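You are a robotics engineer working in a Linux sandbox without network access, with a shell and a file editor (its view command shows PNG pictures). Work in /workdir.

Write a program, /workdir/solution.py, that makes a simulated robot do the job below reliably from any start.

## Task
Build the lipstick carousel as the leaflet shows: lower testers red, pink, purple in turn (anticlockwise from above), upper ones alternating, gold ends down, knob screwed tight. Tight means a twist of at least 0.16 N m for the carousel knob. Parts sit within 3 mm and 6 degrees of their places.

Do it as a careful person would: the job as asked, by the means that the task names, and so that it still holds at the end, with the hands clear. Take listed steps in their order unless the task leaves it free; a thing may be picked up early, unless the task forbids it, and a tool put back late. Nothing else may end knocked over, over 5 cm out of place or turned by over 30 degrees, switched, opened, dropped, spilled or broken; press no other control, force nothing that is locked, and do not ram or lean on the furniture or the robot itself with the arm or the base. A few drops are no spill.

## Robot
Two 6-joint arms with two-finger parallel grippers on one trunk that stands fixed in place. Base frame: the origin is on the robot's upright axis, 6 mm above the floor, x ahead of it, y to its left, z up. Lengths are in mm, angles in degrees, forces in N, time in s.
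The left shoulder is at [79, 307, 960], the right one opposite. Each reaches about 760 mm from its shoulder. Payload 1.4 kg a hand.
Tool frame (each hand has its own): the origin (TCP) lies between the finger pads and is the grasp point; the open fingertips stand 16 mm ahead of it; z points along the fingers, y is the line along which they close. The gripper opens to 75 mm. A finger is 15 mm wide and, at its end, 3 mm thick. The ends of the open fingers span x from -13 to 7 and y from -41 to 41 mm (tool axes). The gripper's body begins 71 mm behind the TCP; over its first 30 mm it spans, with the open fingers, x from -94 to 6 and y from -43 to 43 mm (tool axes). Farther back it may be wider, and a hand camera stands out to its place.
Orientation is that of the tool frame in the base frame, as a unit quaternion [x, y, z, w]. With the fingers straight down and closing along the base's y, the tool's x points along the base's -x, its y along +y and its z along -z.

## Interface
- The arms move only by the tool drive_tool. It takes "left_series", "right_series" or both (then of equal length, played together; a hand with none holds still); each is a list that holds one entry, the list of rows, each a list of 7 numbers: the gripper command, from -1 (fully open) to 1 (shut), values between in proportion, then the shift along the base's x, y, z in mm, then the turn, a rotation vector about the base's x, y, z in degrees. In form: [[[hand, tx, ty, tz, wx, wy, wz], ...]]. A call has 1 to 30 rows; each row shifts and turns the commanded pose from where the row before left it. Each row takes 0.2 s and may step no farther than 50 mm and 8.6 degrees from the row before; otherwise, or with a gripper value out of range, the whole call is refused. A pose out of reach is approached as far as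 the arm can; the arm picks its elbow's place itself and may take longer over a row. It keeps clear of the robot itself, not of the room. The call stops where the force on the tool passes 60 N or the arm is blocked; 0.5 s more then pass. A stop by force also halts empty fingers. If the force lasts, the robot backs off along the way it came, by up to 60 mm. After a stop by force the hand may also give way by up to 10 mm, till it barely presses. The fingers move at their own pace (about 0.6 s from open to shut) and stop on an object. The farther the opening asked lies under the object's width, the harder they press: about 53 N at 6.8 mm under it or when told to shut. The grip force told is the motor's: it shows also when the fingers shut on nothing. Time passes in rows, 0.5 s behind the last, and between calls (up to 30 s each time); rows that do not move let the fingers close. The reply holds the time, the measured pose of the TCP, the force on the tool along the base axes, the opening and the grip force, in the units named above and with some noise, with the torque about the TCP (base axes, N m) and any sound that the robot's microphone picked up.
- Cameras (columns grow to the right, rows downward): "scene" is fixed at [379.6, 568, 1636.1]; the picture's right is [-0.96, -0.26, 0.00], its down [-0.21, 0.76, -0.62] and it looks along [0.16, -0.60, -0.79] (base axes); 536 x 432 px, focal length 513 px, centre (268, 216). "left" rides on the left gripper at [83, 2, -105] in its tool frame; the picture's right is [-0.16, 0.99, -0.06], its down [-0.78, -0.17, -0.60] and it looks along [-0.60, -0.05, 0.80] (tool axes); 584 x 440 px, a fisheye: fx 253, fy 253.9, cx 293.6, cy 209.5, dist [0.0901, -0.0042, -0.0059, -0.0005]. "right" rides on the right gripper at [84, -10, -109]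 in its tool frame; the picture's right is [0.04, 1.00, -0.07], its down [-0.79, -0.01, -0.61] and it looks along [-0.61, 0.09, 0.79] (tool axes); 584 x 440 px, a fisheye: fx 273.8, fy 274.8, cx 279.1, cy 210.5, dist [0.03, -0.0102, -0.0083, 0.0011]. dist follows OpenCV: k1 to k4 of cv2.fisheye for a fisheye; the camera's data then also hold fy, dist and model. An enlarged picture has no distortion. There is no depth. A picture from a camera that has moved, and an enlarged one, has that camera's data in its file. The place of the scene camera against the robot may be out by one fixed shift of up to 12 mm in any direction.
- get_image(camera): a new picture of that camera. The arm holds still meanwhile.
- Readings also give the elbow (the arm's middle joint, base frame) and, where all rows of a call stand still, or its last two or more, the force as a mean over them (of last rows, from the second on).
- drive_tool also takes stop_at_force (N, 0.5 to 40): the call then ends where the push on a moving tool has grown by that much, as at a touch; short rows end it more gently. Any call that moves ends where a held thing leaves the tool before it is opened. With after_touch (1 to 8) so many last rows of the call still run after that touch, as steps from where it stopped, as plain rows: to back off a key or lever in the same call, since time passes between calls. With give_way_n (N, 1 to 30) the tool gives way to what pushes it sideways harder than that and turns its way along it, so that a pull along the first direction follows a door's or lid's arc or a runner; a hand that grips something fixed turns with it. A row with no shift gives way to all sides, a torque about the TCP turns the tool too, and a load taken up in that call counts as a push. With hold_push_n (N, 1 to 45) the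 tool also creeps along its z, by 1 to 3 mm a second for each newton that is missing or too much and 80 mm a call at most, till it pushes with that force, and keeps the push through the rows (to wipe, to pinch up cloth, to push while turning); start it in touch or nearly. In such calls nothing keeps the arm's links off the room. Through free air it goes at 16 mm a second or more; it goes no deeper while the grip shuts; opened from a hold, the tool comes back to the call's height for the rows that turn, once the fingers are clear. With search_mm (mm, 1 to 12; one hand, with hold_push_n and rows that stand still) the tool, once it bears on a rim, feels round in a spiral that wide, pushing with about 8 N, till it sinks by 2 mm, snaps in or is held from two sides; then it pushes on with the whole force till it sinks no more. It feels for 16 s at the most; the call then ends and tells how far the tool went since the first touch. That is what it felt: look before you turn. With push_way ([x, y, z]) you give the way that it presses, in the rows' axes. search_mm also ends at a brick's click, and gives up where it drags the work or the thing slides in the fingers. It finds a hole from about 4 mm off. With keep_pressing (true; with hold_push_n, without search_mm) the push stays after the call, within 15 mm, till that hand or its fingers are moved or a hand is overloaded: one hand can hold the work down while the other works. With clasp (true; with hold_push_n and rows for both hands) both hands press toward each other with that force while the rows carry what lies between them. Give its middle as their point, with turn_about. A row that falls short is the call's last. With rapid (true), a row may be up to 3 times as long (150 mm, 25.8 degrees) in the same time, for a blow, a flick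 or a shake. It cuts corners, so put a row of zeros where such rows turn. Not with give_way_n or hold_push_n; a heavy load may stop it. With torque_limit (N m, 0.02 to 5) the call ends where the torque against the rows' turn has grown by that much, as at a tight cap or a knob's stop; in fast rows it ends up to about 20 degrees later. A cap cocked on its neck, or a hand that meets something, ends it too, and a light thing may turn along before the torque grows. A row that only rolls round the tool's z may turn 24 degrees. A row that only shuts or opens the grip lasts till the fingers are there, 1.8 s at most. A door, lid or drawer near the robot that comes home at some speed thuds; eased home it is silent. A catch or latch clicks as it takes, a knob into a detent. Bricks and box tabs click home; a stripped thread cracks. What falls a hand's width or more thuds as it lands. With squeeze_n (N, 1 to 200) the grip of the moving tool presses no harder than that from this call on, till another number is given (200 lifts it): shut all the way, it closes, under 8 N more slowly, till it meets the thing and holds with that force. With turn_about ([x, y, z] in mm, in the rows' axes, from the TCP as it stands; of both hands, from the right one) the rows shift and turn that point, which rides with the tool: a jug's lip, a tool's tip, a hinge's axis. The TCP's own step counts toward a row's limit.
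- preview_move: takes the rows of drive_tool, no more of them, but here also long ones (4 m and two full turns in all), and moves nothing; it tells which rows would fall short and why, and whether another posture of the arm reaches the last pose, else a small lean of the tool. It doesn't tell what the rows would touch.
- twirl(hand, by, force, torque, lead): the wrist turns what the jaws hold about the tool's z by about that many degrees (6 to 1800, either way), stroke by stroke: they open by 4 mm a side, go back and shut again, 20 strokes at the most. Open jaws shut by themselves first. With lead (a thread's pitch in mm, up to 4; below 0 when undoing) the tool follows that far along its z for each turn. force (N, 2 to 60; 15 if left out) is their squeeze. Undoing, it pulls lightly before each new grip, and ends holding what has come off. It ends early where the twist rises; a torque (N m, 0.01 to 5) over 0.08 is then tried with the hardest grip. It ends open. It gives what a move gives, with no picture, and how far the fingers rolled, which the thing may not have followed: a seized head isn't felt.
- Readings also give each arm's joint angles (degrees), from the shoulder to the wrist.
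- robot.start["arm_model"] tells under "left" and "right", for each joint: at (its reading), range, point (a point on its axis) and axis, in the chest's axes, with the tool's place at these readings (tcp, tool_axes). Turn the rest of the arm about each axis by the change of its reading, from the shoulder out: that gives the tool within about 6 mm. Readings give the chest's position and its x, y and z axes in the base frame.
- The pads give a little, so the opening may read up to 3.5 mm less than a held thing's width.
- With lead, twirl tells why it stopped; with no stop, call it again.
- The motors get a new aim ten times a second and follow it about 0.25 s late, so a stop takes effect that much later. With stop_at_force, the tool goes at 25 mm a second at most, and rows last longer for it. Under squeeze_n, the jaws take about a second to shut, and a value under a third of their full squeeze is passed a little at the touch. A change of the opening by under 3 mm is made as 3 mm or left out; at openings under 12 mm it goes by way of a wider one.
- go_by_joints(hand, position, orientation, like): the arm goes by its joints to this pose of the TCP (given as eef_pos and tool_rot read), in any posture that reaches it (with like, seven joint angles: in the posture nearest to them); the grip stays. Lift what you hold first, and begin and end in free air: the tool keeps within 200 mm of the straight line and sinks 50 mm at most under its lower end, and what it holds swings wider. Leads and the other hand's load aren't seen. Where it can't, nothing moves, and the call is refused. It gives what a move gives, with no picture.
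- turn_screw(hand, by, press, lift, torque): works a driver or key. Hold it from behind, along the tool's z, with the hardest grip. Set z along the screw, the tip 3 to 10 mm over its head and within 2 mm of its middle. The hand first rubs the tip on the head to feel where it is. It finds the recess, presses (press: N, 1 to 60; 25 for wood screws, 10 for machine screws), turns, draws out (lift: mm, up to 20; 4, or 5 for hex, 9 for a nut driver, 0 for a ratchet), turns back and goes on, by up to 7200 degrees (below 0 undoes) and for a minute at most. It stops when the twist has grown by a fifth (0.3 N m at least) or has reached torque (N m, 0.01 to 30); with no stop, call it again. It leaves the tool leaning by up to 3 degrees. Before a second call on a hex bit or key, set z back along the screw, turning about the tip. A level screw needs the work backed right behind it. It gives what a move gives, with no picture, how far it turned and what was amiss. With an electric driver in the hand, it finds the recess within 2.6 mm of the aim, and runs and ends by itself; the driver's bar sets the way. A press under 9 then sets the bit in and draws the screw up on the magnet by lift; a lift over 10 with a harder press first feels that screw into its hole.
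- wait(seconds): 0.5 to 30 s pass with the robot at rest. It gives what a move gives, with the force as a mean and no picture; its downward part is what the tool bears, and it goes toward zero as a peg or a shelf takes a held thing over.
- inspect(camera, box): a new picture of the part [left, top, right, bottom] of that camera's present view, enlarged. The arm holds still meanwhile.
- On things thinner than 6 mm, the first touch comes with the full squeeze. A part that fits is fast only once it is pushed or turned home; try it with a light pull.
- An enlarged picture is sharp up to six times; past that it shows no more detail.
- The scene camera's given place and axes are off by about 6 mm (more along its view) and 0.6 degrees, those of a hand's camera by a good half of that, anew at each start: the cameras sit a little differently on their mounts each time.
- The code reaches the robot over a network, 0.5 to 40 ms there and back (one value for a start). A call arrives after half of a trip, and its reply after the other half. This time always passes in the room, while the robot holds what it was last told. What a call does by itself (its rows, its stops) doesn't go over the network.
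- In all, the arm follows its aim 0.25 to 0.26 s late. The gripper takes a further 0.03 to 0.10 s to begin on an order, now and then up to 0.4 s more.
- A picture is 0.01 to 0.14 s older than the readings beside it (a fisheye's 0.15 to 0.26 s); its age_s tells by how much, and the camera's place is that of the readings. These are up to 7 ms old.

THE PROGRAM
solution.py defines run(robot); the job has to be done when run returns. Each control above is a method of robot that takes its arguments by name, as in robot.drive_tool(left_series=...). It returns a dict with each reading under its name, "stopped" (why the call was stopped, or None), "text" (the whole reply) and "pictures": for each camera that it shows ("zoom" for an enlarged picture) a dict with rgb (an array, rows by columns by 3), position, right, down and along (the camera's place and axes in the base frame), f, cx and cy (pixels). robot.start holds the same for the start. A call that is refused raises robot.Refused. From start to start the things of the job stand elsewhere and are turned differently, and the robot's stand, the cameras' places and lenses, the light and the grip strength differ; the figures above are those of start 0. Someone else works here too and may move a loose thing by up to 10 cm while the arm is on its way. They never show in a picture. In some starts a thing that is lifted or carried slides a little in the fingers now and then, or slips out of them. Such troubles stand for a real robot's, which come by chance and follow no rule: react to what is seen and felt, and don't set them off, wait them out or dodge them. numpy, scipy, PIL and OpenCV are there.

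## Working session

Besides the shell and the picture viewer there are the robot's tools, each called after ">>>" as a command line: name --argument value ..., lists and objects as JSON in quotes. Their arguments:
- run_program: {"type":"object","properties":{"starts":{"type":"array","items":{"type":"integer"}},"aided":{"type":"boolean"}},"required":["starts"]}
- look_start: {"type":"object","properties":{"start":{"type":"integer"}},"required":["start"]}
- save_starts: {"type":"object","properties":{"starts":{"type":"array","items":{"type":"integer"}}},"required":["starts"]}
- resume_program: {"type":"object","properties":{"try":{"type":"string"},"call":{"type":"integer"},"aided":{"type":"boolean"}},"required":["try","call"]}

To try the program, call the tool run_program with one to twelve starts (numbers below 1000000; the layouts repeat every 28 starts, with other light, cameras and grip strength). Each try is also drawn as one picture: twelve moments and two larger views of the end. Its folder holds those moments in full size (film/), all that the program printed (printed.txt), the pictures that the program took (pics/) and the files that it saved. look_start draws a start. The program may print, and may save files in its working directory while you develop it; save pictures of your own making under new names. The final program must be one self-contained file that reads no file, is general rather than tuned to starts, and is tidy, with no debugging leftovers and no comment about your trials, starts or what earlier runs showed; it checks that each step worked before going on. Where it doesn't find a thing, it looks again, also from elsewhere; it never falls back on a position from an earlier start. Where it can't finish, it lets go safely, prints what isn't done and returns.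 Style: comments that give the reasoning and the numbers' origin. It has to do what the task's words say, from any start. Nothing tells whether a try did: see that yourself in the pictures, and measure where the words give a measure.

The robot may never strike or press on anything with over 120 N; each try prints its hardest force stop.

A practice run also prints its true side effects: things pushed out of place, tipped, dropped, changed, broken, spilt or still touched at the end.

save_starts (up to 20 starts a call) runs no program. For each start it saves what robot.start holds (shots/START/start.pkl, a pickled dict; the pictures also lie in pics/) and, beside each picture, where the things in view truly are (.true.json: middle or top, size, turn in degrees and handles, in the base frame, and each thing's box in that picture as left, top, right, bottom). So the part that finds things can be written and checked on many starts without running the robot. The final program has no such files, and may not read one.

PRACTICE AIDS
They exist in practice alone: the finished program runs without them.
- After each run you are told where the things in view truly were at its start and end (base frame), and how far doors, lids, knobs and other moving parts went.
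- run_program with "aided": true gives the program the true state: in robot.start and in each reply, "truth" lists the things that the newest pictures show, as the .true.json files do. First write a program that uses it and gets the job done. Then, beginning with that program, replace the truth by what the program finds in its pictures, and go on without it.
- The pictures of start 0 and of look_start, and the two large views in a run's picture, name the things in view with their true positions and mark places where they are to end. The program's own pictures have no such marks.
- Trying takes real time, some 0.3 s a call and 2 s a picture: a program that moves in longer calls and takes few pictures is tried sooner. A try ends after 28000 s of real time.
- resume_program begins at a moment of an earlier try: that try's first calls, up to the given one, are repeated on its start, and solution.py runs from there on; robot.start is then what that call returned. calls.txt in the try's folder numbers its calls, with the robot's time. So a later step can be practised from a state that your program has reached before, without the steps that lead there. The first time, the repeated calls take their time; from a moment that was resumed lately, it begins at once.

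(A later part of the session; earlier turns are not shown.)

```bash
cd /workdir && wc -l src/* && cat src/85_knob* && cat dev/build.sh dev/resume.sh dev/x_pin2.py
```

```text
   147 src/00_head.py
   128 src/10_kin.py
   301 src/20_shapes.py
   392 src/30_vision.py
   212 src/40_arm.py
    86 src/50_calib.py
   305 src/60_bench.py
   126 src/70_plan.py
   452 src/80_build.py
   163 src/85_knob.py
   224 src/90_main.py
  2536 total
# --------------------------------------------------------------------------
# The knob
# --------------------------------------------------------------------------

# The stop on torque, in N m: the task's 0.16, and 0.07 for the friction in the reading.  As it takes
# effect some 5 degrees late, the twist goes on to about 0.3, where the pads or the held foot slip.
TIGHT = 0.23
HOLD_DOWN = 18.0        # each hand's push; from 25 N on the wrist gives so far that the robot takes it as blocked
RIM = (61.0, 10.3)      # radius and height of the strip of the foot that fingertips reach under the plate


class Screwer(Fitter):
    """Screws the knob on.  No hand reaches it from straight above, so a tilted hand swings round it."""

    def __init__(self, bench):
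        super().__init__(bench)
        self.gap, self.gaps = 9.0, []       # between the knob and the drum: as last seen, and before each stroke

    def sweep(self, arm, pose_at, most):
        """The headings, clockwise and 6 degrees apart, of the widest swing round the knob within reach."""
        ahead = bearing(self.foot.pose.p - arm.kin.shoulder)
        ends = []
        for sign in (1, -1):
            swing = 0
            while swing < most and arm.posture_for(pose_at(ahead + sign * (swing + 12)))[1] < 0.3:
                swing += 6
            ends.append(ahead + sign * swing)
        return np.arange(ends[0], ends[1] - 1, -6)

    def start_knob(self, arm):
        """Sets the knob on the thread and gives it a first turn."""
        self.way_onto(arm, self.foot.top)
        headings = self.sweep(arm, lambda heading: carrying(arm.hold, self.foot.top, heading), 54)
        # Of the two ends, the one toward the onlooker is cut short: it would look along the same line, and be near.
        ahead = bearing(self.foot.pose.p - arm.kin.shoulder)
        headings = headings[(headings - ahead) * arm.sign > -25]
        headings = headings[headings - ahead < 25]
        tip = self.enter(arm, self.stack[-1], self.foot.top, 2.8 * arm.held.scale, headings[0])
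        poses = [carrying(arm.hold, tip - 4 * UP, heading) for heading in (headings[0], *headings)]
        arm.bear(poses, [2.0] * len(poses))
        if not self.caught(arm, poses[-1]):
            raise Trouble("the knob has not caught its thread")

    def caught(self, arm, pose):
        """Whether a light pull from a pose fails to lift the held knob; if so, it is mounted and let go."""
        knob, low = arm.held, arm.held.pose.p[2]
        arm.bear([pose] * 4, [0, -1.5, -3, -3])     # the carousel weighs 6 N; a free hand rises by 12 mm
        note(' pull', knob.pose.p[2] - low, arm.force)  #D
        if knob.pose.p[2] > low + 5:
            return False
        arm.bear([pose] * 2, [-1.5, 0])
        arm.held, knob.pose = None, Pose(self.foot.top - 4 * UP)
        self.stack.append(knob)
        arm.set_fingers(width_of(knob) + SLACK)
        return True

    def sight_knob(self, arm, knob):
        """Also measures the gap between the knob and the drum."""
        drum = self.stack[-2]
        twins = measure([arm.look(ball(drum.top, 40))],
                        {part: Belief(part.pose, 2, 1, 0.3) for part in (knob, drum)}, self.bench.parts)
        self.shift_stack(twins[knob].pose.p - knob.pose.p)
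        knob.pose = Pose(twins[knob].pose.p)
        self.gap = (knob.pose.p[2] - twins[drum].top[2]) / knob.scale

    @contextlib.contextmanager
    def on_knob(self, arm, knob, swing, squeeze):
        """Grips the knob anew, and gives the poses of a stroke, 3 degrees apart; afterward it lets go."""
        tilt = np.interp(norm((knob.pose.p - arm.kin.shoulder)[:2]), (540, 620), (50, 60))      # flatter reaches farther
        headings = self.sweep(arm, lambda heading: gripping(knob, heading, tilt), swing)
        grip = gripping(knob, headings[0], tilt)
        if norm(grip.out(FINGERTIP) - arm.pose.out(FINGERTIP)) > 15:
            arm.set_fingers(width_of(knob) + SLACK)
            Room(self.bench, arm).travel(backed(grip))
            self.sight_knob(arm, knob)
        back = np.linspace(heading_of(arm.pose.R), headings[0], int(abs(heading_of(arm.pose.R) - headings[0]) / 6.8) + 2)
        arm.follow([gripping(knob, heading, tilt) for heading in back[1:]], 14)
        self.close_on(arm, knob, gripping(knob, headings[0], tilt).out(FINGERTIP) - knob.top, self.sight_knob, squeeze)
        self.gaps.append(self.gap)
        note('STROKE', self.gap, squeeze, knob_truth())  #D
        try:
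            yield [arm.pose.turned([0, 0, -angle], knob.pose.p) for angle in np.arange(0, np.ptp(headings) + 1, 3)]
        finally:
            arm.set_fingers(width_of(knob) + SLACK)

    def steer_by_plate(self, arm, pose, free=True):
        """Sights the large plate, and goes to a pose that is given from its middle; upward first."""
        plate = self.plates()[0]
        view = arm.look(ball(plate.pose.p, plate.radius))
        twin = measure([view], {plate: self.mounted(plate, 1.3)}, self.bench.parts)[plate]
        self.spin_plate(plate, twin.pose.minus(plate.pose)[5])
        goal = pose.shifted(twin.pose.p)
        note(' pin miss', goal.p - arm.pose.p)  #D
        arm.follow([arm.pose.shifted(max(goal.p[2] - arm.pose.p[2], 0) * UP), goal], 5, free=free)

    @contextlib.contextmanager
    def at_rim(self, arm):
        """Brings the shut fingertips before the foot's rim, and gives their pose on it, from the plate's middle."""
        plate, options = self.plates()[0], []
        for (cost, heading), tilt, roll in itertools.product(self.headings(arm, plate.pose.p), (64, 60), (-90, 90)):
            pose = pressing(self.foot.pose.p + plate.scale * (RIM[1] * UP - RIM[0] * level(heading)), heading, tilt, roll)
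            options.append((cost - 0.2 * tilt, [backed(pose), pose], None))
        poses = Room(self.bench, arm, [self.foot, plate]).choose(options, 0)[1]
        if not poses:
            raise Trouble("the foot cannot be held")
        rim = poses[1].shifted(-plate.pose.p)
        arm.set_fingers(0, squeeze_n=200)
        Room(self.bench, arm).travel(poses[0])
        try:
            self.steer_by_plate(arm, backed(rim, 14))
            yield rim
        finally:
            arm.follow([backed(arm.pose)], 6, free=False)

    def runs_free(self):
        """The knob meets the post's shoulder 2 mm over the drum; a free stroke takes it down by a third of a mm.

        Of three gaps the middle one counts, as a glint on the knob can spoil one.
        """
        now, before = np.median(self.gaps[-3:] or self.gap), np.median(self.gaps[-9:-6] or np.inf)
        return 3.5 < now < before - 0.5

    def gets_tight(self, arm, poses, rim):
        """A stroke that ends early where the knob is tight.

        The loose foot would turn along at 0.05 N m, so the hand pushes down, and the other presses on the foot's rim.
        """
        self.steer_by_plate(arm.other, rim.shifted(2.5 * UP))
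        self.steer_by_plate(arm.other, rim.shifted(-UP), free=False)
        ramp, rim = np.linspace(0, HOLD_DOWN, 7), arm.other.pose
        arm.other.bear([rim] * 7, ramp)
        arm.bear(poses[:1] * 7, ramp)
        flex = arm.pose.minus(poses[0])
        before = arm.torque[2]  #D
        try:
            arm.bear(poses[1:], [HOLD_DOWN] * len(poses), torque_limit=TIGHT)
            note(' pressed', arm.force, arm.other.force, arm.torque[2] - before)  #D
            tight = False
        except Stopped as stop:
            # The stop has ended both pushes; it took the pose as read under the push, when the links were bent.
            arm.command, ramp, tight = arm.command.plus(flex), [0], "torque" in str(stop)
        arm.bear([min(poses, key=lambda pose: abs(pose.minus(arm.pose)[5]))] * len(ramp), ramp[::-1])
        arm.other.bear([rim] * len(ramp), ramp[::-1])
        return tight

    def tighten(self, arm, knob):
        self.bench.retire(arm.other)
        while self.runs_free():
            with self.on_knob(arm, knob, 54, SQUEEZE) as poses:
                arm.bear(poses[2::2], [0.5] * len(poses))
        tights = []
        with self.at_rim(arm.other) as rim:
            # Over a long stroke the torque reading drifts, so a short one from a new grip has to confirm it.
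            while tights[-2:] != [True, True] and len(tights) < 12:
                with self.on_knob(arm, knob, 30, 200) as poses:
                    tights.append(self.gets_tight(arm, poses[:8] if any(tights[-1:]) else poses, rim))
        arm.follow([backed(arm.pose)])
        if tights[-2:] != [True, True]:
            raise Unfinished("the knob was not felt to be tight")
        if np.median(self.gaps[-3:]) > 4.5:
            raise Unfinished("the knob is tight, but not down")


#!/bin/bash
# usage: build.sh [extra files...]  -> dev solution with recorder ; build.sh final
cd /workdir
if [ "$1" = final ]; then cat src/[0-9]*.py | grep -v '#D$' > solution.py; else cat src/[0-9]*.py dev/hooks.py "$@" dev/rec.py > solution.py; fi
python -c "import ast;ast.parse(open('solution.py').read())" && wc -l solution.py
#!/bin/bash
# resume.sh RUNDIR CALL [extra]: embeds that checkpoint
cd /workdir
python - "$@" <<'P'
import sys,base64,zlib
b=base64.b64encode(zlib.compress(open(f'runs/{sys.argv[1]}/ck_{sys.argv[2]}.pkl','rb').read())).decode()
open('/tmp/res.py','w').write(f'''
def run(robot):
    import base64,zlib,io
    robot.n={sys.argv[2]}
    b=_U(io.BytesIO(zlib.decompress(base64.b64decode("{b}")))).load()
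    globals().get('experiment',Builder.build)(b)
''')
P
shift; shift; dev/build.sh /tmp/res.py "$@"

def experiment(b):
    b.gaps=[];b.gap=9;arm=b.bench.right;knob=b.stack[-1]
    arm.held=None;knob.pose=Pose(np.r_[b.foot.pose.p[:2],b.stack[-2].top[2]+2])
    arm.set_fingers(width_of(knob)+SLACK)
    arm.follow([arm.pose.shifted(15*UP)]);arm.follow([gripping(knob,60,56)])
    def tr(*tag):
        arm.look(ball(knob.middle,20));note('X',*tag,'h %.1f'%heading_of(arm.pose.R),arm.force,arm.torque[2],'L',arm.other.pose.p,arm.other.force,knob_truth())
    global TIGHT
    with b.at_rim(arm.other) as rim:
        for TIGHT,k in ((0.23,8),(0.23,8),(0.23,8),(0.23,8),(0.8,30),(0.8,8),(0.3,8),(0.23,8)):
            with b.on_knob(arm,knob,30,200) as poses:
                r=b.gets_tight(arm,poses[:k],rim);tr(TIGHT,k,r)
    tr('end')
```

```bash
cd /workdir && cat src/90_main* src/00_head*
```

```text
# --------------------------------------------------------------------------
# The job, step by step
# --------------------------------------------------------------------------

COLUMN = ("foot", "ring", "large plate", "spacer", "ring", "small plate", "drum", "knob")
COLOURS = {"large plate": ("red", "pink", "purple"), "small plate": ("brown", "orange")}    # anticlockwise


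class Builder(Screwer):
    def loose(self, kind, colour=None):
        """The parts of a kind that are not yet mounted, the nearest first."""
        parts = [part for part in self.bench.parts if (part.kind, part.colour) == (kind, colour) and part not in self.stack]
        return sorted(parts, key=lambda part: norm(part.pose.p - self.nearest_arm(part.pose.p).kin.shoulder))

    def holder(self):
        return next((arm for arm in self.bench.arms if arm.held), None)

    def held(self):
        return self.holder() and self.holder().held

    def nearest_arm(self, place):
        return min(self.bench.arms, key=lambda arm: norm(place - arm.kin.shoulder))

    def worth_later(self, part):
        """How well a part can be gripped when its turn comes; of the rings, the second one's turn."""
        before = COLUMN[:len(COLUMN) - COLUMN[::-1].index(part.kind)]
        gone = [other for other in self.bench.parts
                if other is not part and (other.kind in before or other.colour and "drum" in before)]
        return self.later(gone).plan(part, None)[0]

    def bring_nearer(self, part):
        self.part, (_, arm, grip) = part, self.plan(part, None)
        if part.fallen and not arm:
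            _, arm, grip = self.plan_waist(part)
        if not arm:
            return self.drag(part)
        self.pick(arm, part, grip)
        if arm.held:
            self.sight_held(arm)
            self.set_down(arm)
            self.sight_loose(arm, part)

    def first_rings(self):
        """A ring that the carousel would cut off later goes on first."""
        rings = self.loose("ring")
        return [ring for ring in rings if not self.side and self.worth_later(ring) <= 0] or rings

    def clear_behind(self):
        """Parts that the growing carousel would cut off are fetched out while only the post is in the way."""
        for kind in COLUMN[3:]:
            for part in 4 * self.loose(kind):
                if self.worth_later(part) > 0:
                    break
                self.bring_nearer(part)

    def fetch(self, parts, seat):
        """Takes one of some like parts (rather an early one) so that it can go on a seat; gives the arm."""
        for _ in range(7):
            if self.holder():
                return self.holder()
            plans = [self.plan(part, seat) for part in parts]
            number = np.argmax([worth - 0.5 * rank for rank, (worth, _, _) in enumerate(plans)])
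            self.part, (_, arm, grip) = parts[number], plans[number]
            if arm:
                self.pick(arm, self.part, grip)
            else:
                self.bring_nearer(self.part)
        raise Trouble(f"no good grip on the {self.part} was found")

    def next_cup(self, plate, arm):
        """The cups are filled clockwise, and the plate is turned on so that the next one faces the arm."""
        count, near = len(plate.shape.cups), bearing(arm.kin.shoulder - self.foot.pose.p)

        def offset(number):
            return wrap(bearing(cup_of(plate, number) - plate.pose.p) - near)

        if not plate.riders:
            return min(range(count), key=lambda number: abs(offset(number) - 57 + 180 / count))
        number = (list(plate.riders)[-1] - 1) % count
        for _ in range(4):
            if abs(offset(number)) > 58 and not self.holder():
                self.swing(arm, plate, np.clip(35 - offset(number), -90, 90))
        return number

    def step(self):
        """Does the next thing that the leaflet shows; tells whether that was the last."""
        column = [part for part in self.stack if not part.colour]
        top, self.cup = column[-1], None
        self.part = self.held()
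        if len(top.riders) < len(top.shape.cups):
            rack = np.mean([socket.pose.p for socket in self.loose("socket")], axis=0)
            self.cup = self.next_cup(top, self.nearest_arm(rack))
            colours = COLOURS[top.kind]
            # The first tester sets where the order begins.
            first, colour = next(((number, rider.colour) for number, rider in top.riders.items()), (self.cup, colours[0]))
            colour = colours[(colours.index(colour) + self.cup - first) % len(colours)]
            self.put_in_cup(self.fetch(self.loose("tester", colour), cup_of(top, self.cup)), top, self.cup)
            top.riders[self.cup] = self.part
        elif top.kind == "drum":
            self.start_knob(self.fetch(self.loose("knob"), self.foot.top))
        elif top.kind == "knob":
            self.tighten(min(self.bench.arms, key=lambda arm: norm(arm.pose.p - top.pose.p)), top)
        elif top is self.foot:
            self.put_on_post(self.holder() or self.fetch(self.first_rings(), self.seat()))
        else:
            if len(column) == 2 and not self.holder():
                self.clear_behind()
            self.put_on_post(self.fetch(self.loose(COLUMN[len(column)]), self.seat()))
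        return top.kind == "knob"

    def withdraw(self, arm):
        """Lifts the hand, with or without a part, out of whatever it was at."""
        if arm.held and not grips(arm, arm.held):
            arm.held = None
        on_post = arm.held and norm((arm.held.middle - self.foot.top)[:2]) < 15
        if on_post and arm.held.kind == "knob" and arm.held.pose.p[2] < self.foot.top[2]:
            self.caught(arm, arm.pose)      # or the whole carousel would come along
        if arm.held:
            rise = self.foot.top[2] + 15 - arm.held.pose.p[2] if on_post else 25.0
        else:
            if arm.grip > 0.99:
                arm.set_fingers(width_of(self.part or self.stack[-1]) + SLACK)
            rise = 30.0 if Room(self.bench, arm).gap(arm.posture) < AMPLE else 0.0
        if rise > 0:
            arm.follow([arm.pose.shifted(rise * UP)], 6)

    def find_stack(self, views):
        """The carousel is known by its uppermost disc; with testers on it, that shows poorly anywhere else."""
        bench, disc = self.bench, (self.plates() or [self.foot])[-1]
        others = [part for part in bench.parts if part not in self.stack and part is not self.part]
        here = Find(bench.best_views(disc, views, bench.parts, 3), disc, self.mounted(disc, 2.0), bench.parts)
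        ratings = [(here.score, here.part)] + (bench.search(disc, views, others, 3) if here.score < GOOD else [])
        score, twin = max(ratings, key=lambda rating: rating[0])
        note('stack', here.score, score, twin.pose.minus(disc.pose))  #D
        if score > FAIR:
            self.shift_stack(twin.pose.p - disc.pose.p)

    def resurvey(self):
        bench = self.bench
        views = bench.steady_tour()
        self.find_stack(views)
        loose = [part for part in bench.parts if part.kind != "socket" and part not in (*self.stack, self.held())]
        floors = [bench.table, bench.table + RACK_FLOOR * bench.scale] + [cup_of(plate, 0)[2] for plate in self.plates()]
        if self.part in bench.find_again(loose, self.part, views, floors):
            raise Lost(self.part)

    def slid_home(self, arm, part):
        """Whether a part that left the fingers over its seat has found that by itself."""
        plate = part.colour and self.plates()[-1]
        try:
            self.verify(arm, part, cup_of(plate, self.cup) if plate else self.seat())
        except Lost:
            return False
        if plate:
            plate.riders[self.cup] = part
        return True

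    def recover(self, trouble, tries):
        """Gets clear, and finds out how things stand after a trouble."""
        arms, part, lost = self.bench.arms, self.part, getattr(trouble, "part", None)
        worker = self.holder() or min(arms, key=lambda arm: norm(arm.pose.p - (part or self.foot).top))
        self.find_stack([worker.other.look(ball(self.foot.pose.p + 60 * UP, 150))])
        for arm in arms:
            self.withdraw(arm)
        if worker.held:
            self.watch(worker.other)
            self.sight_held(worker)
            if tries % 3 == 2 or isinstance(trouble, BadHold):
                self.set_down(worker)
        elif part and part.kind != "knob" and norm((part.pose.p - self.foot.pose.p)[:2]) < self.foot.radius:
            if self.slid_home(worker, part):
                return
        if part and not worker.held or lost not in (None, worker.held):
            self.resurvey()
        for plate in self.plates()[-1:] if self.cup is not None or lost else ():
            for arm in arms:
                if not arm.held:
                    self.watch(arm)
            self.sight_plate(worker.other if worker.held else worker, plate)
        if worker.held:
            self.watch(worker.other)

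    def build(self):
        done, tries, trouble = False, 0, None
        while not done:
            checkpoint(self)  #D
            count = len(self.stack)
            try:
                if trouble:
                    self.recover(trouble, tries - 1)
                trouble = None
                done = self.step()
            except Trouble as new:
                print(f"Trouble: {new}.")
                note('TROUBLE', new)  #D
                trouble, tries = new.with_traceback(None), tries + 1
            if len(self.stack) > count:
                tries = int(bool(trouble))
            if tries > 7:
                raise Unfinished(str(trouble))
            self.side = (0, 24, -24)[tries % 3]

    def to_do(self):
        left = [str(part) for part in self.bench.parts if part.kind != "socket" and part not in self.stack]
        return ", ".join([*left, "tightening the knob"])


def run(robot):
    bench, builder = Bench(robot), None
    try:
        bench.survey()
        builder = Builder(bench)
        builder.build()
    except (Trouble, Unfinished) as reason:
        print(f"Not finished, for {reason}. Still to do: {builder.to_do() if builder else 'everything'}.")
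    for arm in bench.arms:
        try:
            if builder:
                builder.withdraw(arm)
            if arm.held:
                builder.set_down(arm)
            bench.retire(arm)
        except Trouble as trouble:
            print(f"The {arm.side} hand stays where it is, for {trouble}.")
"""Builds the lipstick carousel with two soft arms, guided by the hand cameras.

The leaflet's order: thrust ring, large plate, six testers, spacer tube, thrust
ring, small plate, four testers, sign drum, knob.

The arms' readings are several degrees off, far more than the fits allow.  So
the program first calibrates both arms on the carousel's foot, then finds every
part by matching its outline, and steers each grip and each fit by what the
cameras show: one hand works while the other looks on from the side.

Units are mm, degrees (radians where said), N and s; places are in the base frame.
"""
import contextlib
import copy
import itertools

import cv2
import numpy as np
from scipy import ndimage
from scipy.optimize import linear_sum_assignment
from scipy.sparse.csgraph import shortest_path
from scipy.spatial import ConvexHull, Delaunay
from scipy.spatial.distance import cdist
from scipy.spatial.transform import Rotation

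UP = np.array([0.0, 0.0, 1.0])


class Trouble(Exception):
    """A step did not work out; the caller may try it anew."""


class Unfinished(Exception):
    """No further try would help."""


class BadHold(Trouble):
    """The part has to be set down and gripped anew."""


class Lost(Trouble):
    def __init__(self, part):
        super().__init__(f"the {part} is not seen where it should be")
        self.part = part


# --------------------------------------------------------------------------
# Geometry
# --------------------------------------------------------------------------

def norm(v):
    return np.linalg.norm(v, axis=-1)


def unit(v):
    v = np.asarray(v, float)
    return v / np.maximum(norm(v), 1e-9)[..., None]


def turn(degrees):
    """Matrix of a rotation vector."""
    return cv2.Rodrigues(np.radians(np.asarray(degrees, float)))[0]


def turn_of(matrix):
    """Rotation vector of a matrix."""
    return Rotation.from_matrix(matrix).as_rotvec(degrees=True)


def turn_onto(a, b):
    """The shortest rotation vector that takes direction a to direction b."""
    axis = np.cross(a, b)
    return unit(axis) * np.degrees(np.arctan2(norm(axis), np.dot(a, b)))


def level(heading):
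    """The level unit vector of a heading."""
    return np.array([np.cos(np.radians(heading)), np.sin(np.radians(heading)), 0.0])


def bearing(v):
    return np.degrees(np.arctan2(v[1], v[0]))


def wrap(angle, period=360.0):
    return (angle + period / 2) % period - period / 2


def box(xs, ys, zs):
    return np.array(list(itertools.product(xs, ys, zs)), float)


def attitude(heading, tilt, roll=0.0):
    """Tool axes with the fingers tilted from straight down toward a heading.

    Without roll the jaws close along a level line and the camera hangs under the hand.
    """
    return turn([0, 0, heading]) @ turn([0, -tilt, 0]) @ np.diag([-1.0, 1.0, -1.0]) @ turn([0, 0, roll])


def heading_of(axes):
    return wrap(bearing(axes[:, 1]) - 90.0)


def tilt_of(axes):
    return np.degrees(np.arctan2(-axes[2, 0], -axes[2, 2]))


class Pose:
    """A place p and axes R."""

    def __init__(self, p, R=None):
        self.p = np.array(p, float)
        self.R = np.eye(3) if R is None else np.array(R, float)

    def __matmul__(self, other):
        return Pose(self.p + self.R @ other.p, self.R @ other.R)

    def inverse(self):
        return Pose(-self.R.T @ self.p, self.R.T)

    def out(self, points):
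        """Own coordinates to outer ones."""
        return np.asarray(points, float) @ self.R.T + self.p

    def into(self, points):
        """Outer coordinates to own ones."""
        return (np.asarray(points, float) - self.p) @ self.R

    def shifted(self, by):
        return Pose(self.p + by, self.R)

    def turned(self, by, about):
        Q = turn(by)
        return Pose(about + Q @ (self.p - about), Q @ self.R)

    def plus(self, step):
        """Shifted by step[:3] and turned by step[3:] about its own origin."""
        return Pose(self.p + step[:3], turn(step[3:]) @ self.R)

    def minus(self, other):
        return np.r_[self.p - other.p, turn_of(self.R @ other.R.T)]

    def toward(self, other, share):
        return self.plus(share * other.minus(self))
```

```bash
cd /workdir && cat src/80_build.py
```

```text
# --------------------------------------------------------------------------
# Handling: taking a part, and putting it on the post or into a cup
# --------------------------------------------------------------------------

FINGERTIP = np.array([6.3, 0.0, 16.0])      # the corner that is lowest when the hand is tilted
# For each kind, the radius that is gripped, and how far below the top the fingertips reach.
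GRIPS = {"ring": (16.9, 7.3), "large plate": (14, 12), "small plate": (14, 13), "spacer": (10.9, 14),
         "drum": (22, 13), "knob": (15, 16), "tester": (9.4, 18)}
TILTS = (45, 48, 42, 50, 38, 52, 34, 55, 57, 59, 62, 65, 68)
SWINGS = range(-72, 73, 8)      # the hand's heading against the line from the shoulder
STANDOFF = 45.0                 # back along the fingers by this much, they are clear above the part
SLACK = 14.0                    # the fingers come and go this much wider than the part
SQUEEZE = 20.0                  # ample for parts of 100 g at the most


def gripping(part, heading, tilt):
    """The tool's pose for a grip on a part's head; its axis runs just behind the fingertips' corner.

    For a fallen part, heading and tilt are those that the hand has once it has stood the part up.
    """
    axes = attitude(heading, tilt)
    pose = Pose(part.top - GRIPS[part.kind][1] * part.scale * UP + 1.5 * level(heading) - axes @ FINGERTIP, axes)
    return pose.turned(turn_onto(UP, part.axis), part.top) if part.fallen else pose


def carrying(hold, base, heading, lean=0.0):
    """The tool's pose at which a held part stands upright on base, or leans back by some degrees."""
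    axes = turn(turn_onto(hold.R[:, 2], UP))
    axes = turn([0, 0, heading - heading_of(axes)]) @ axes @ turn([0, -lean, 0])
    return Pose(base - axes @ hold.p, axes)


def pressing(place, heading, tilt, roll):
    """The tool's pose at which the shut fingertips press on a place.

    Rolled to the side, the camera is out of the way and the hand can lie flatter.
    """
    axes = attitude(heading, tilt, roll)
    return Pose(place - axes @ [2, -3 * np.sign(roll), 16], axes)


def backed(pose, by=STANDOFF):
    return pose.shifted(-by * pose.R[:, 2])


def width_of(part):
    return 2 * GRIPS[part.kind][0] * part.scale


def grips(arm, part):
    """The pads give by up to 3.5 mm."""
    return -4.5 < arm.opening - width_of(part) < 2


def cup_of(plate, number):
    return plate.pose.out(plate.scale * plate.shape.cups[number])


class Handler:
    """Plans grips, takes parts and sets them down."""

    def __init__(self, bench):
        self.bench, self.foot = bench, bench.foot
        self.stack = [bench.foot]       # the foot and all that is mounted on it
        self.side = 0.0                 # the swing that is preferred; a new try comes from another side

    def later(self, gone=()):
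        """A stand-in for planning, with the carousel at its full size and without some parts."""
        later, bench = copy.copy(self), copy.copy(self.bench)
        bench.parts = [part for part in bench.parts if part not in gone] + [Part("carousel", self.foot.pose, bench.scale)]
        later.bench = bench
        return later

    def headings(self, arm, place):
        """Headings for the hand at a place, each with its cost."""
        return [(0.03 * abs(swing - self.side), bearing(place - arm.kin.shoulder) + swing) for swing in SWINGS]

    def watch_post(self, arm):
        """Where an arm's camera sees the post about square to the other hand's heading."""
        heading = -65 * arm.sign
        return Pose(self.foot.pose.p - 200 * level(heading) + 235 * UP, attitude(heading, 42))

    def watch(self, arm):
        pose = self.watch_post(arm)
        if norm(pose.p - arm.pose.p) > 15:
            Room(self.bench, arm).travel(pose)
        arm.open_wide()

    def seat_cost(self, arm, seat):
        """Cups on the hand's side of the post are best seen and reached."""
        return 0.03 * (seat - self.foot.pose.p)[:2] @ unit((seat - arm.kin.shoulder)[:2])

    def best_place(self, arm, part, seat, hold):
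        """The best way to set a held part on its seat, as (worth, poses, (heading, lean, drop))."""
        options = []
        # The post has to pass the gripper's body, and the camera has to stay off the counter: the lowest
        # ring can only be brought within some mm of its seat, leaning as far as its short bore lets it.
        for lean, drop in ((0, 0), (4, 0), (7, 0), (9, 2), (9, 5)) if part.kind == "ring" else ((0, 0),):
            for cost, heading in self.headings(arm, seat):
                end = carrying(hold, seat + drop * UP, heading, lean)
                entry = 30 if part.colour else self.foot.top[2] + 15 - seat[2]
                options.append((cost + 0.1 * (lean + drop) + self.seat_cost(arm, seat),
                                [end.shifted(entry * UP), end, backed(end)], (heading, lean, drop)))
        return Room(self.bench, arm, [part], self.watch_post(arm.other)).choose(options, width_of(part) + SLACK)

    def way_onto(self, arm, seat):
        _, poses, way = self.best_place(arm, arm.held, seat, arm.hold)
        note('put', arm.held, way)  #D
        if not poses:
            raise BadHold(f"the {arm.held} cannot be fitted as it is held")
        return way

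    def screened(self, arm, part, grip):
        """How much of a part's head, or of a fallen part, other parts hide from a hand at a grip."""
        points = np.linspace(part.pose.p, part.top, 8) if part.fallen else part.top - 8 * UP + 9 * circle(8)
        eye = grip.out(arm.mount().p)
        return np.any([other.hides(points, eye, 0) for other in self.bench.parts if other is not part
                       and other.kind != "socket" and norm(other.middle - eye) < 150], axis=0).mean()

    def plan(self, part, seat):
        """The best (worth, arm, grip) by which a part is brought to a seat, or merely taken if there is none."""
        best = (-20.0, None, None)
        if part.fallen and self.side > 0:       # for a change, it is taken by its waist and moved
            return best
        for rank, arm in enumerate(sorted(self.bench.arms, key=lambda arm: norm(part.pose.p - arm.kin.shoulder))):
            room = Room(self.bench, arm, rival=self.watch_post(arm.other))
            headings = [(cost + 3 * self.screened(arm, part, gripping(part, heading, 45)), heading) for cost, heading
                        in self.headings(arm, arm.kin.shoulder + part.axis if part.fallen else part.pose.p)]
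            for tilt in TILTS:
                extra = rank + 0.04 * abs(tilt - (52 if part.kind == "knob" else 45))
                options = [(cost + extra, [gripping(part, heading, tilt), backed(gripping(part, heading, tilt))], None)
                           for cost, heading in headings]
                worth, poses, _ = room.choose(options, width_of(part) + SLACK, best[0] + 0.2)
                if poses and seat is not None:
                    worth = min(worth, self.best_place(arm, part, seat, poses[0].inverse() @ part.pose)[0] - extra)
                if poses and worth > best[0]:
                    best = (worth, arm, poses[0])
        note('plan', part, part.pose.p, best[0], best[1] and best[1].side, best[2])  #D
        return best

    def plan_waist(self, part):
        """The best (worth, arm, grip) across the middle of a fallen part, from whichever end."""
        best = (-20.0, None, None)
        for arm in self.bench.arms:
            options = []
            for end, roll, tilt in itertools.product((0, 180), (0, -12, 12, -24, 24, -34, 34), range(-20, 51, 10)):
                axes = turn(roll * part.axis) @ attitude(bearing(part.axis) + end, tilt)
                grip = Pose(part.middle - axes @ [0.5, 0, 12.5], axes)
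                cost = 0.1 * abs(roll - self.side / 2) + 0.03 * abs(tilt - 20 - self.side)
                options.append((cost + 6 * self.screened(arm, part, grip), [grip, backed(grip)], None))
            room = Room(self.bench, arm, rival=self.watch_post(arm.other))
            worth, poses, _ = room.choose(options, width_of(part) + SLACK, best[0])
            best = (worth, arm, poses[0]) if poses else best
        note('waist', part, part.middle, part.axis, best[0], best[1] and best[1].side, best[2])  #D
        return best

    def sight_loose(self, arm, part):
        if part.fallen and self.screened(arm, part, arm.pose) > 0.7:
            return      # behind the rack: the tour's pictures have to do, and the grip is checked afterward
        view = arm.look(ball(part.middle, part.reach + 5))
        part.pose = measure([view], {part: resting(part, 1.0)}, self.bench.parts)[part].pose
        check(part)  #D

    def sight_held(self, arm):
        """Finds a part that may have swung far about the line through the pads."""
        part, pads = arm.held, arm.pose.out([0, 0, 8])
        views = [eye.look(ball(pads, part.reach + 20)) for eye in (arm, arm.other)]
        swung = [part.pose.turned(angle * arm.pose.R[:, 1], pads) for angle in range(-84, 85, 12)]
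        find = max((Find(views, part, Belief(pose, 3, 3, 5, spin_of(part, 3), pads), self.bench.parts) for pose in swung),
                   key=lambda find: find.score)
        note('held', part, find.score, find.part.pose.minus(part.pose), show('held', views, find.sightings))  #D
        if find.score > LIKELY:
            part.pose = find.part.pose
            arm.take(part)

    def close_on(self, arm, part, offset, sight, squeeze):
        """Steers the fingertips to an offset from the part's top, looking after each step, and grips."""
        allowed = np.array([1.8, 1.3, 1.0 if part.kind == "ring" else 1.8])
        for attempt in range(8):
            sight(arm, part)
            miss = part.top + offset - arm.pose.out(FINGERTIP)
            note(' grip miss', miss @ turn([0, 0, heading_of(arm.pose.R)]))  #D
            if np.all(np.abs(miss @ turn([0, 0, heading_of(arm.pose.R)])) < allowed * (1 + 0.15 * attempt)):
                break
            if norm(miss) > 15:
                raise Lost(part)
            arm.nudge(arm.pose.p, miss)
        else:
            raise Trouble(f"the fingers could not be brought round the {part}")
        arm.set_fingers(0, squeeze_n=squeeze)
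        note(' gripped', arm.opening, width_of(part))  #D
        if not grips(arm, part):
            raise Trouble(f"the fingers did not close on the {part}")

    def pick(self, arm, part, grip):
        """Takes a part, unless it has been moved: then the grip has to be planned anew."""
        offset = grip.out(FINGERTIP) - part.top
        self.watch(arm.other)
        arm.set_fingers(width_of(part) + SLACK)
        Room(self.bench, arm).travel(backed(grip))
        self.sight_loose(arm, part)
        shift = part.top + offset - grip.out(FINGERTIP)
        if norm(shift) > 12:
            return
        arm.follow([backed(grip, 30).shifted(shift), grip.shifted(shift)])
        self.close_on(arm, part, offset, self.sight_loose, SQUEEZE)
        arm.take(part)
        arm.hold.p[1] -= arm.hold.out(part.height * UP)[1]      # the jaws have centred it
        arm.follow([arm.pose.shifted(30 * UP)], 6)
        part.sunk = -1.0

    def let_go(self, arm):
        part, arm.held = arm.held, None
        arm.set_fingers(width_of(part) + SLACK)
        arm.follow([backed(arm.pose)])

    def free_spots(self, arm, part, distance):
        """Places amid the kit (so surely on the counter) with room for a part, best that far from the shoulder."""
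        spots = box(range(400, 680, 20), range(-400, 401, 20), [self.bench.table])
        spots = spots[self.bench.ground.find_simplex(spots[:, :2]) >= 0]
        room = cdist(spots[:, :2], Room(self.later().bench, arm, [part]).points[::3, :2]).min(axis=1) - part.reach
        costs = 0.02 * np.abs(norm((spots - arm.kin.shoulder)[:, :2]) - distance) - 0.08 * room.clip(0, 50)
        return [(costs[i], spots[i]) for i in np.argsort(costs) if room[i] > 10][:25]

    def set_down(self, arm):
        """Stands the held part on a free spot; if its hold does not allow that, lays it so that a new grip does."""
        part, options = arm.held, []
        leans = [lean for lean in (0, -8, 8, -20, 20, -45, 45) if abs(lean) < 0.6 * bearing([part.height, 2 * part.radius])]
        for lean in leans + [-90, 90]:
            # The hand can stand a part up only if that lies near, and across the line from the shoulder.
            lying = abs(lean) == 90
            for cost, spot in self.free_spots(arm, part, 400 if lying else 500):
                for swing in (-100, -80, 80, 100) if lying else SWINGS[::3]:
                    pose = carrying(arm.hold, spot, bearing(spot - arm.kin.shoulder) + swing, lean)
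                    there = part.at(pose @ arm.hold)
                    pose = pose.shifted(spot - np.r_[there.middle[:2], there.cloud()[:, 2].min()])
                    path = [pose.shifted(25 * UP), pose, backed(pose)]
                    options.append((cost + 0.03 * abs(swing) + np.sqrt(abs(lean)), path, None))
                    if lying:
                        again = gripping(part.at(pose @ arm.hold), bearing(there.axis), 58)
                        options.append((options[-1][0] - 5, path + [backed(again), again], None))
        poses = Room(self.later().bench, arm).choose(options, width_of(part) + SLACK)[1]
        if not poses:
            raise Trouble(f"there is no room to set the {part} down")
        note('set down', part, poses[1], len(poses))  #D
        Room(self.bench, arm).travel(poses[0])
        arm.follow(poses[1:2], 5, free=False)
        self.let_go(arm)
        rest = unit(part.axis * [1, 1, 0]) if part.lean > 60 else UP
        part.pose = part.pose.turned(turn_onto(part.axis, rest), part.middle)
        part.pose = part.pose.shifted((self.bench.table - part.cloud()[:, 2].min()) * UP)

    def drag(self, part):
        """Draws a part that is too far off for a grip nearer, by fingertips on its top; they reach 5 cm farther."""
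        best = (-20.0, None, None)
        for arm in self.bench.arms:
            room, options = Room(self.bench, arm, [part], self.watch_post(arm.other)), []
            ahead = bearing(part.pose.p - arm.kin.shoulder)
            for length, aside in itertools.product((80, 55, 30), (0, -25, 25, -45, 45, -62, 62)):
                shift = -length * level(ahead + aside)
                if min(part.at(part.pose.shifted(share * shift)).distance(room.points).min() for share in (0.5, 1)) < 12:
                    continue
                cost = 0.08 * max(norm((part.pose.p + shift - arm.kin.shoulder)[:2]) - 670, 0) + 0.01 * length
                for tilt, roll, swing in itertools.product((56, 60, 63, 66), (-90, -65, 65, 90), (0, -12, 12)):
                    # Pressed beyond its middle, a tall part does not tip toward the hand.
                    aim = part.top + 0.25 * min(part.height, width_of(part)) * level(ahead)
                    pose = pressing(aim, ahead + swing, tilt, roll)
                    options.append((cost + 0.1 * (tilt - 56) + 0.03 * abs(swing),
                                    [pose.shifted(20 * UP), pose, pose.shifted(shift), pose.shifted(shift + 20 * UP)], arm))
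            found = room.choose(options, 0, best[0])
            best = found if found[1] else best
        _, poses, arm = best
        note('drag', part, best[0], poses and (arm.side, poses[1], poses[2].p - poses[1].p))  #D
        if not poses:
            raise Trouble(f"the {part} is out of reach")
        self.watch(arm.other)
        arm.set_fingers(0, squeeze_n=SQUEEZE)
        Room(self.bench, arm).travel(poses[0])
        planned = part.top
        self.sight_loose(arm, part)
        poses = [pose.shifted(part.top - planned) for pose in poses]
        path = [poses[1], poses[1], *between(poses[1:3], 4, 5)]
        arm.follow(poses[1:2], 5)
        arm.bear(path, [1.5] * len(path))
        arm.follow(poses[3:], 6)
        part.pose = part.pose.shifted(poses[2].p - poses[1].p)
        self.sight_loose(arm, part)


class Fitter(Handler):
    """Puts parts on the post and testers into the cups."""

    def seat(self):
        """Where the next part on the post comes to rest."""
        heights = [part.height for part in self.stack[1:] if not part.colour]
        return self.foot.pose.p + (SEAT * self.bench.scale + sum(heights)) * UP

    def shift_stack(self, shift):
        for part in self.stack:
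            part.pose = part.pose.shifted(shift * [1, 1, 0])

    def spin_plate(self, plate, angle):
        for part in [plate, *plate.riders.values()]:
            part.pose = part.pose.turned([0, 0, angle], self.foot.pose.p)

    def follow_twin(self, part, twin):
        """Moves the whole stack to where one of its parts was seen."""
        self.shift_stack(twin.pose.p - part.pose.p)
        self.spin_plate(part, spin_of(part, twin.pose.minus(part.pose)[5]))

    def mounted(self, part, doubt):
        """A plate with testers on one side leans within the play of its bore."""
        return Belief(part.pose, 2 * doubt, 0.7, 0.1 + spin_of(part, 0.4), spin_of(part, 3 * doubt))

    def look_both(self, arm, points):
        """The arms' calibrations differ by up to 6 mm, so the onlooker's place counts for less."""
        views = [arm.look(points), arm.other.look(points)]
        views[1].spread = 3 * VIEW_SPREAD
        return views

    def sight_plate(self, arm, plate):
        """Measures how a plate is turned; the testers' colours tell its like cups apart."""
        views = self.look_both(arm, ball(plate.top, plate.radius))
        self.follow_twin(plate, measure(views, {plate: self.mounted(plate, 1.3)}, self.bench.parts)[plate])
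        votes = {}
        for angle in np.arange(0, 360, 360 / len(plate.shape.cups)):
            twins = [rider.at(rider.pose.turned([0, 0, angle], plate.pose.p)) for rider in plate.riders.values()]
            votes[angle] = 0.3 * (angle == 0) + sum(view.paint(twin.colour, view.project(ball(twin.badge, 5))).mean()
                                                    for view in views for twin in twins)
        note(' plate suits', np.array(list(votes.values())))  #D
        self.spin_plate(plate, max(votes, key=votes.get))

    def enter(self, arm, target, mouth, depth, heading):
        """Brings the held part that deep over or into a mouth on the target; gives the mouth's place.

        A step errs by about 1 mm each way and the chamfers catch 2.7 mm, so both cameras look after
        every step; a part that has landed on the rim is lifted and lined up anew.
        """
        part, stuck, deepest = arm.held, 0, -1.0
        Room(self.bench, arm).travel(carrying(arm.hold, mouth + 15 * UP, heading))
        mouth, seen, onlooker = target.pose.into(mouth), target, None
        below = 30 if target is self.foot else mouth[2] - target.height / 2
        for attempt in range(30):
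            views = self.look_both(arm, np.vstack([ball(part.middle, part.reach),
                                                   ball(seen.pose.out(mouth) - below * UP, 32)]))
            doubt = 0.6 if attempt else 1.3
            if onlooker:
                views[1].expected, views[1].spread = onlooker, 1.5 * VIEW_SPREAD
            twins = measure(views, {part: Belief(part.pose, doubt, doubt, 2 * doubt, spin_of(part, 2), arm.pose.p),
                                    target: self.mounted(target, doubt).about(Pose(seen.pose.p, target.pose.R))},
                            self.bench.parts)
            part.pose, seen, onlooker = twins[part].pose, twins[target], views[1].pose
            arm.take(part)
            check(part, seen)  #D
            if part.colour and abs(seen.pose.minus(target.pose)[5]) > 12:
                raise Trouble(f"the {target} has turned")
            self.follow_twin(target, seen)
            goal = seen.pose.out(mouth)
            aside, sunk = norm((goal - part.pose.p)[:2]), (goal - part.pose.p)[2]
            note(' enter', (goal - part.pose.p) @ turn([0, 0, heading]), 'lean', part.lean)  #D
            if sunk > depth and aside < 2.7:
                return goal
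            stuck, deepest = (0, sunk) if sunk > deepest + 0.5 or sunk < -1 else (stuck + 1, deepest)
            lined_up = aside < 1.3 + 0.03 * attempt and part.lean < 1.5 and sunk > -6
            if lined_up and stuck < 3 or sunk > 0.5 and aside < 2.7 and stuck < 2 and part.lean < 4:
                # The hand skids forward as soon as it bears on something, so it aims a little short.
                arm.nudge(part.pose.p, (goal - part.pose.p) * [1, 1, 0] - 0.4 * level(heading)
                          - min(depth + 3 - sunk, 7.0 if sunk < 0 else 9.0) * UP, free=False)
            elif sunk > -1:
                arm.nudge(part.pose.p, (sunk + 4) * UP)
            elif aside > 3.5 or sunk < -7 or part.lean > 1.3:
                arm.follow([carrying(arm.hold, goal + 3.5 * UP, heading)], 5)
            else:
                arm.nudge(part.pose.p, goal + 2.8 * UP - part.pose.p)
        raise Trouble(f"the {part} would not go in")

    def verify(self, arm, part, seat):
        """Sees that a part sits upright on its seat."""
        twin = part.at(Pose(seat, turn(turn_onto(part.axis, UP)) @ part.pose.R))
        views = self.look_both(arm, ball(twin.middle, twin.reach + 10))
        seen = measure(views, {twin: Belief(twin.pose, 2, 1, 1.5 if part.colour else 0.5, spin_of(part, 4))},
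                       [other for other in self.bench.parts if other is not part])[twin]
        check(seen)  #D
        if abs(seen.pose.p[2] - seat[2]) > 3.5 or seen.lean > 6 or norm(seen.pose.p - seat) > 12:
            raise Lost(part)
        part.pose = twin.pose
        self.stack.append(part)
        if not part.colour:
            self.follow_twin(part, seen)

    def put_on_post(self, arm):
        part = arm.held
        heading, lean, drop = self.way_onto(arm, self.seat())
        # The upper testers may hide the post, so the drum is aimed by their plate.
        target = self.plates()[-1] if part.kind == "drum" else self.foot
        tip = self.enter(arm, target, self.foot.top, 6.5, heading)
        # The thread ends in a shoulder 12 mm down, on which a part can still catch.
        for depth in (19, 22, 26):
            arm.nudge(part.pose.p, tip - depth * UP - 0.5 * level(heading) - part.pose.p, free=False)
            if part.pose.p[2] < tip[2] - 15:
                break
        else:
            raise Trouble(f"the {part} sticks on the post")
        seat = np.r_[tip[:2], self.seat()[2] + drop]
        arm.follow([carrying(arm.hold, (part.pose.p + seat) / 2, heading, lean),
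                    carrying(arm.hold, seat, heading, lean)], 6, free=False)
        note(' above seat', part.pose.p - seat)  #D
        self.let_go(arm)
        self.verify(arm, part, self.seat())

    def plates(self):
        return [part for part in self.stack if len(part.shape.cups)]

    def put_in_cup(self, arm, plate, number):
        part, depth = arm.held, CUP_DEPTH * plate.scale
        heading = self.way_onto(arm, cup_of(plate, number))[0]
        rim = self.enter(arm, plate, cup_of(plate, number) + depth * UP, 4.5, heading)
        arm.nudge(part.pose.p, rim - (depth - 1) * UP - part.pose.p, free=False)
        note(' above seat', part.pose.p - rim + depth * UP)  #D
        if part.pose.p[2] > rim[2] - 6:
            raise Trouble(f"the {part} sticks in its cup")
        self.let_go(arm)
        self.verify(arm, part, cup_of(plate, number))

    def swing(self, arm, plate, angle):
        """Turns a plate by up to a right angle: the fingers stand loosely round a tester and lead it along."""
        post, options = self.foot.pose.p, []
        ahead = bearing(post - arm.kin.shoulder)
        self.watch(arm.other)
        for tester, share, tilt, follow in itertools.product(plate.riders.values(), (1.0, 0.7, 0.4), (45, 52), (0.5, 0.8)):
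            poses = []
            for step in np.linspace(0, share * angle, 5):
                there = tester.at(tester.pose.turned([0, 0, step], post))
                poses.append(gripping(there, ahead + follow * wrap(bearing(post - there.pose.p) - ahead), tilt))
            cost = 10 * (1 - share) + self.seat_cost(arm, poses[2].p) + 0.04 * tilt + follow
            options.append((cost, [backed(poses[0]), *poses, backed(poses[-1])], share * angle))
        width = width_of(tester)
        _, poses, angle = Room(self.bench, arm, without=plate.riders.values()).choose(options, width + 8)
        if not poses:
            raise Trouble(f"the {plate} cannot be turned")
        note('swing', angle)  #D
        arm.set_fingers(width + SLACK)
        Room(self.bench, arm).travel(poses[0])
        arm.follow(poses[1:2])
        arm.set_fingers(width + 4)
        arm.follow(poses[2:-1], 5, free=False)
        arm.set_fingers(width + SLACK)
        arm.follow(poses[-1:])
        self.spin_plate(plate, angle - 10 * np.sign(angle))     # the play in the fingers and in the cup is lost
        self.sight_plate(arm, plate)
```

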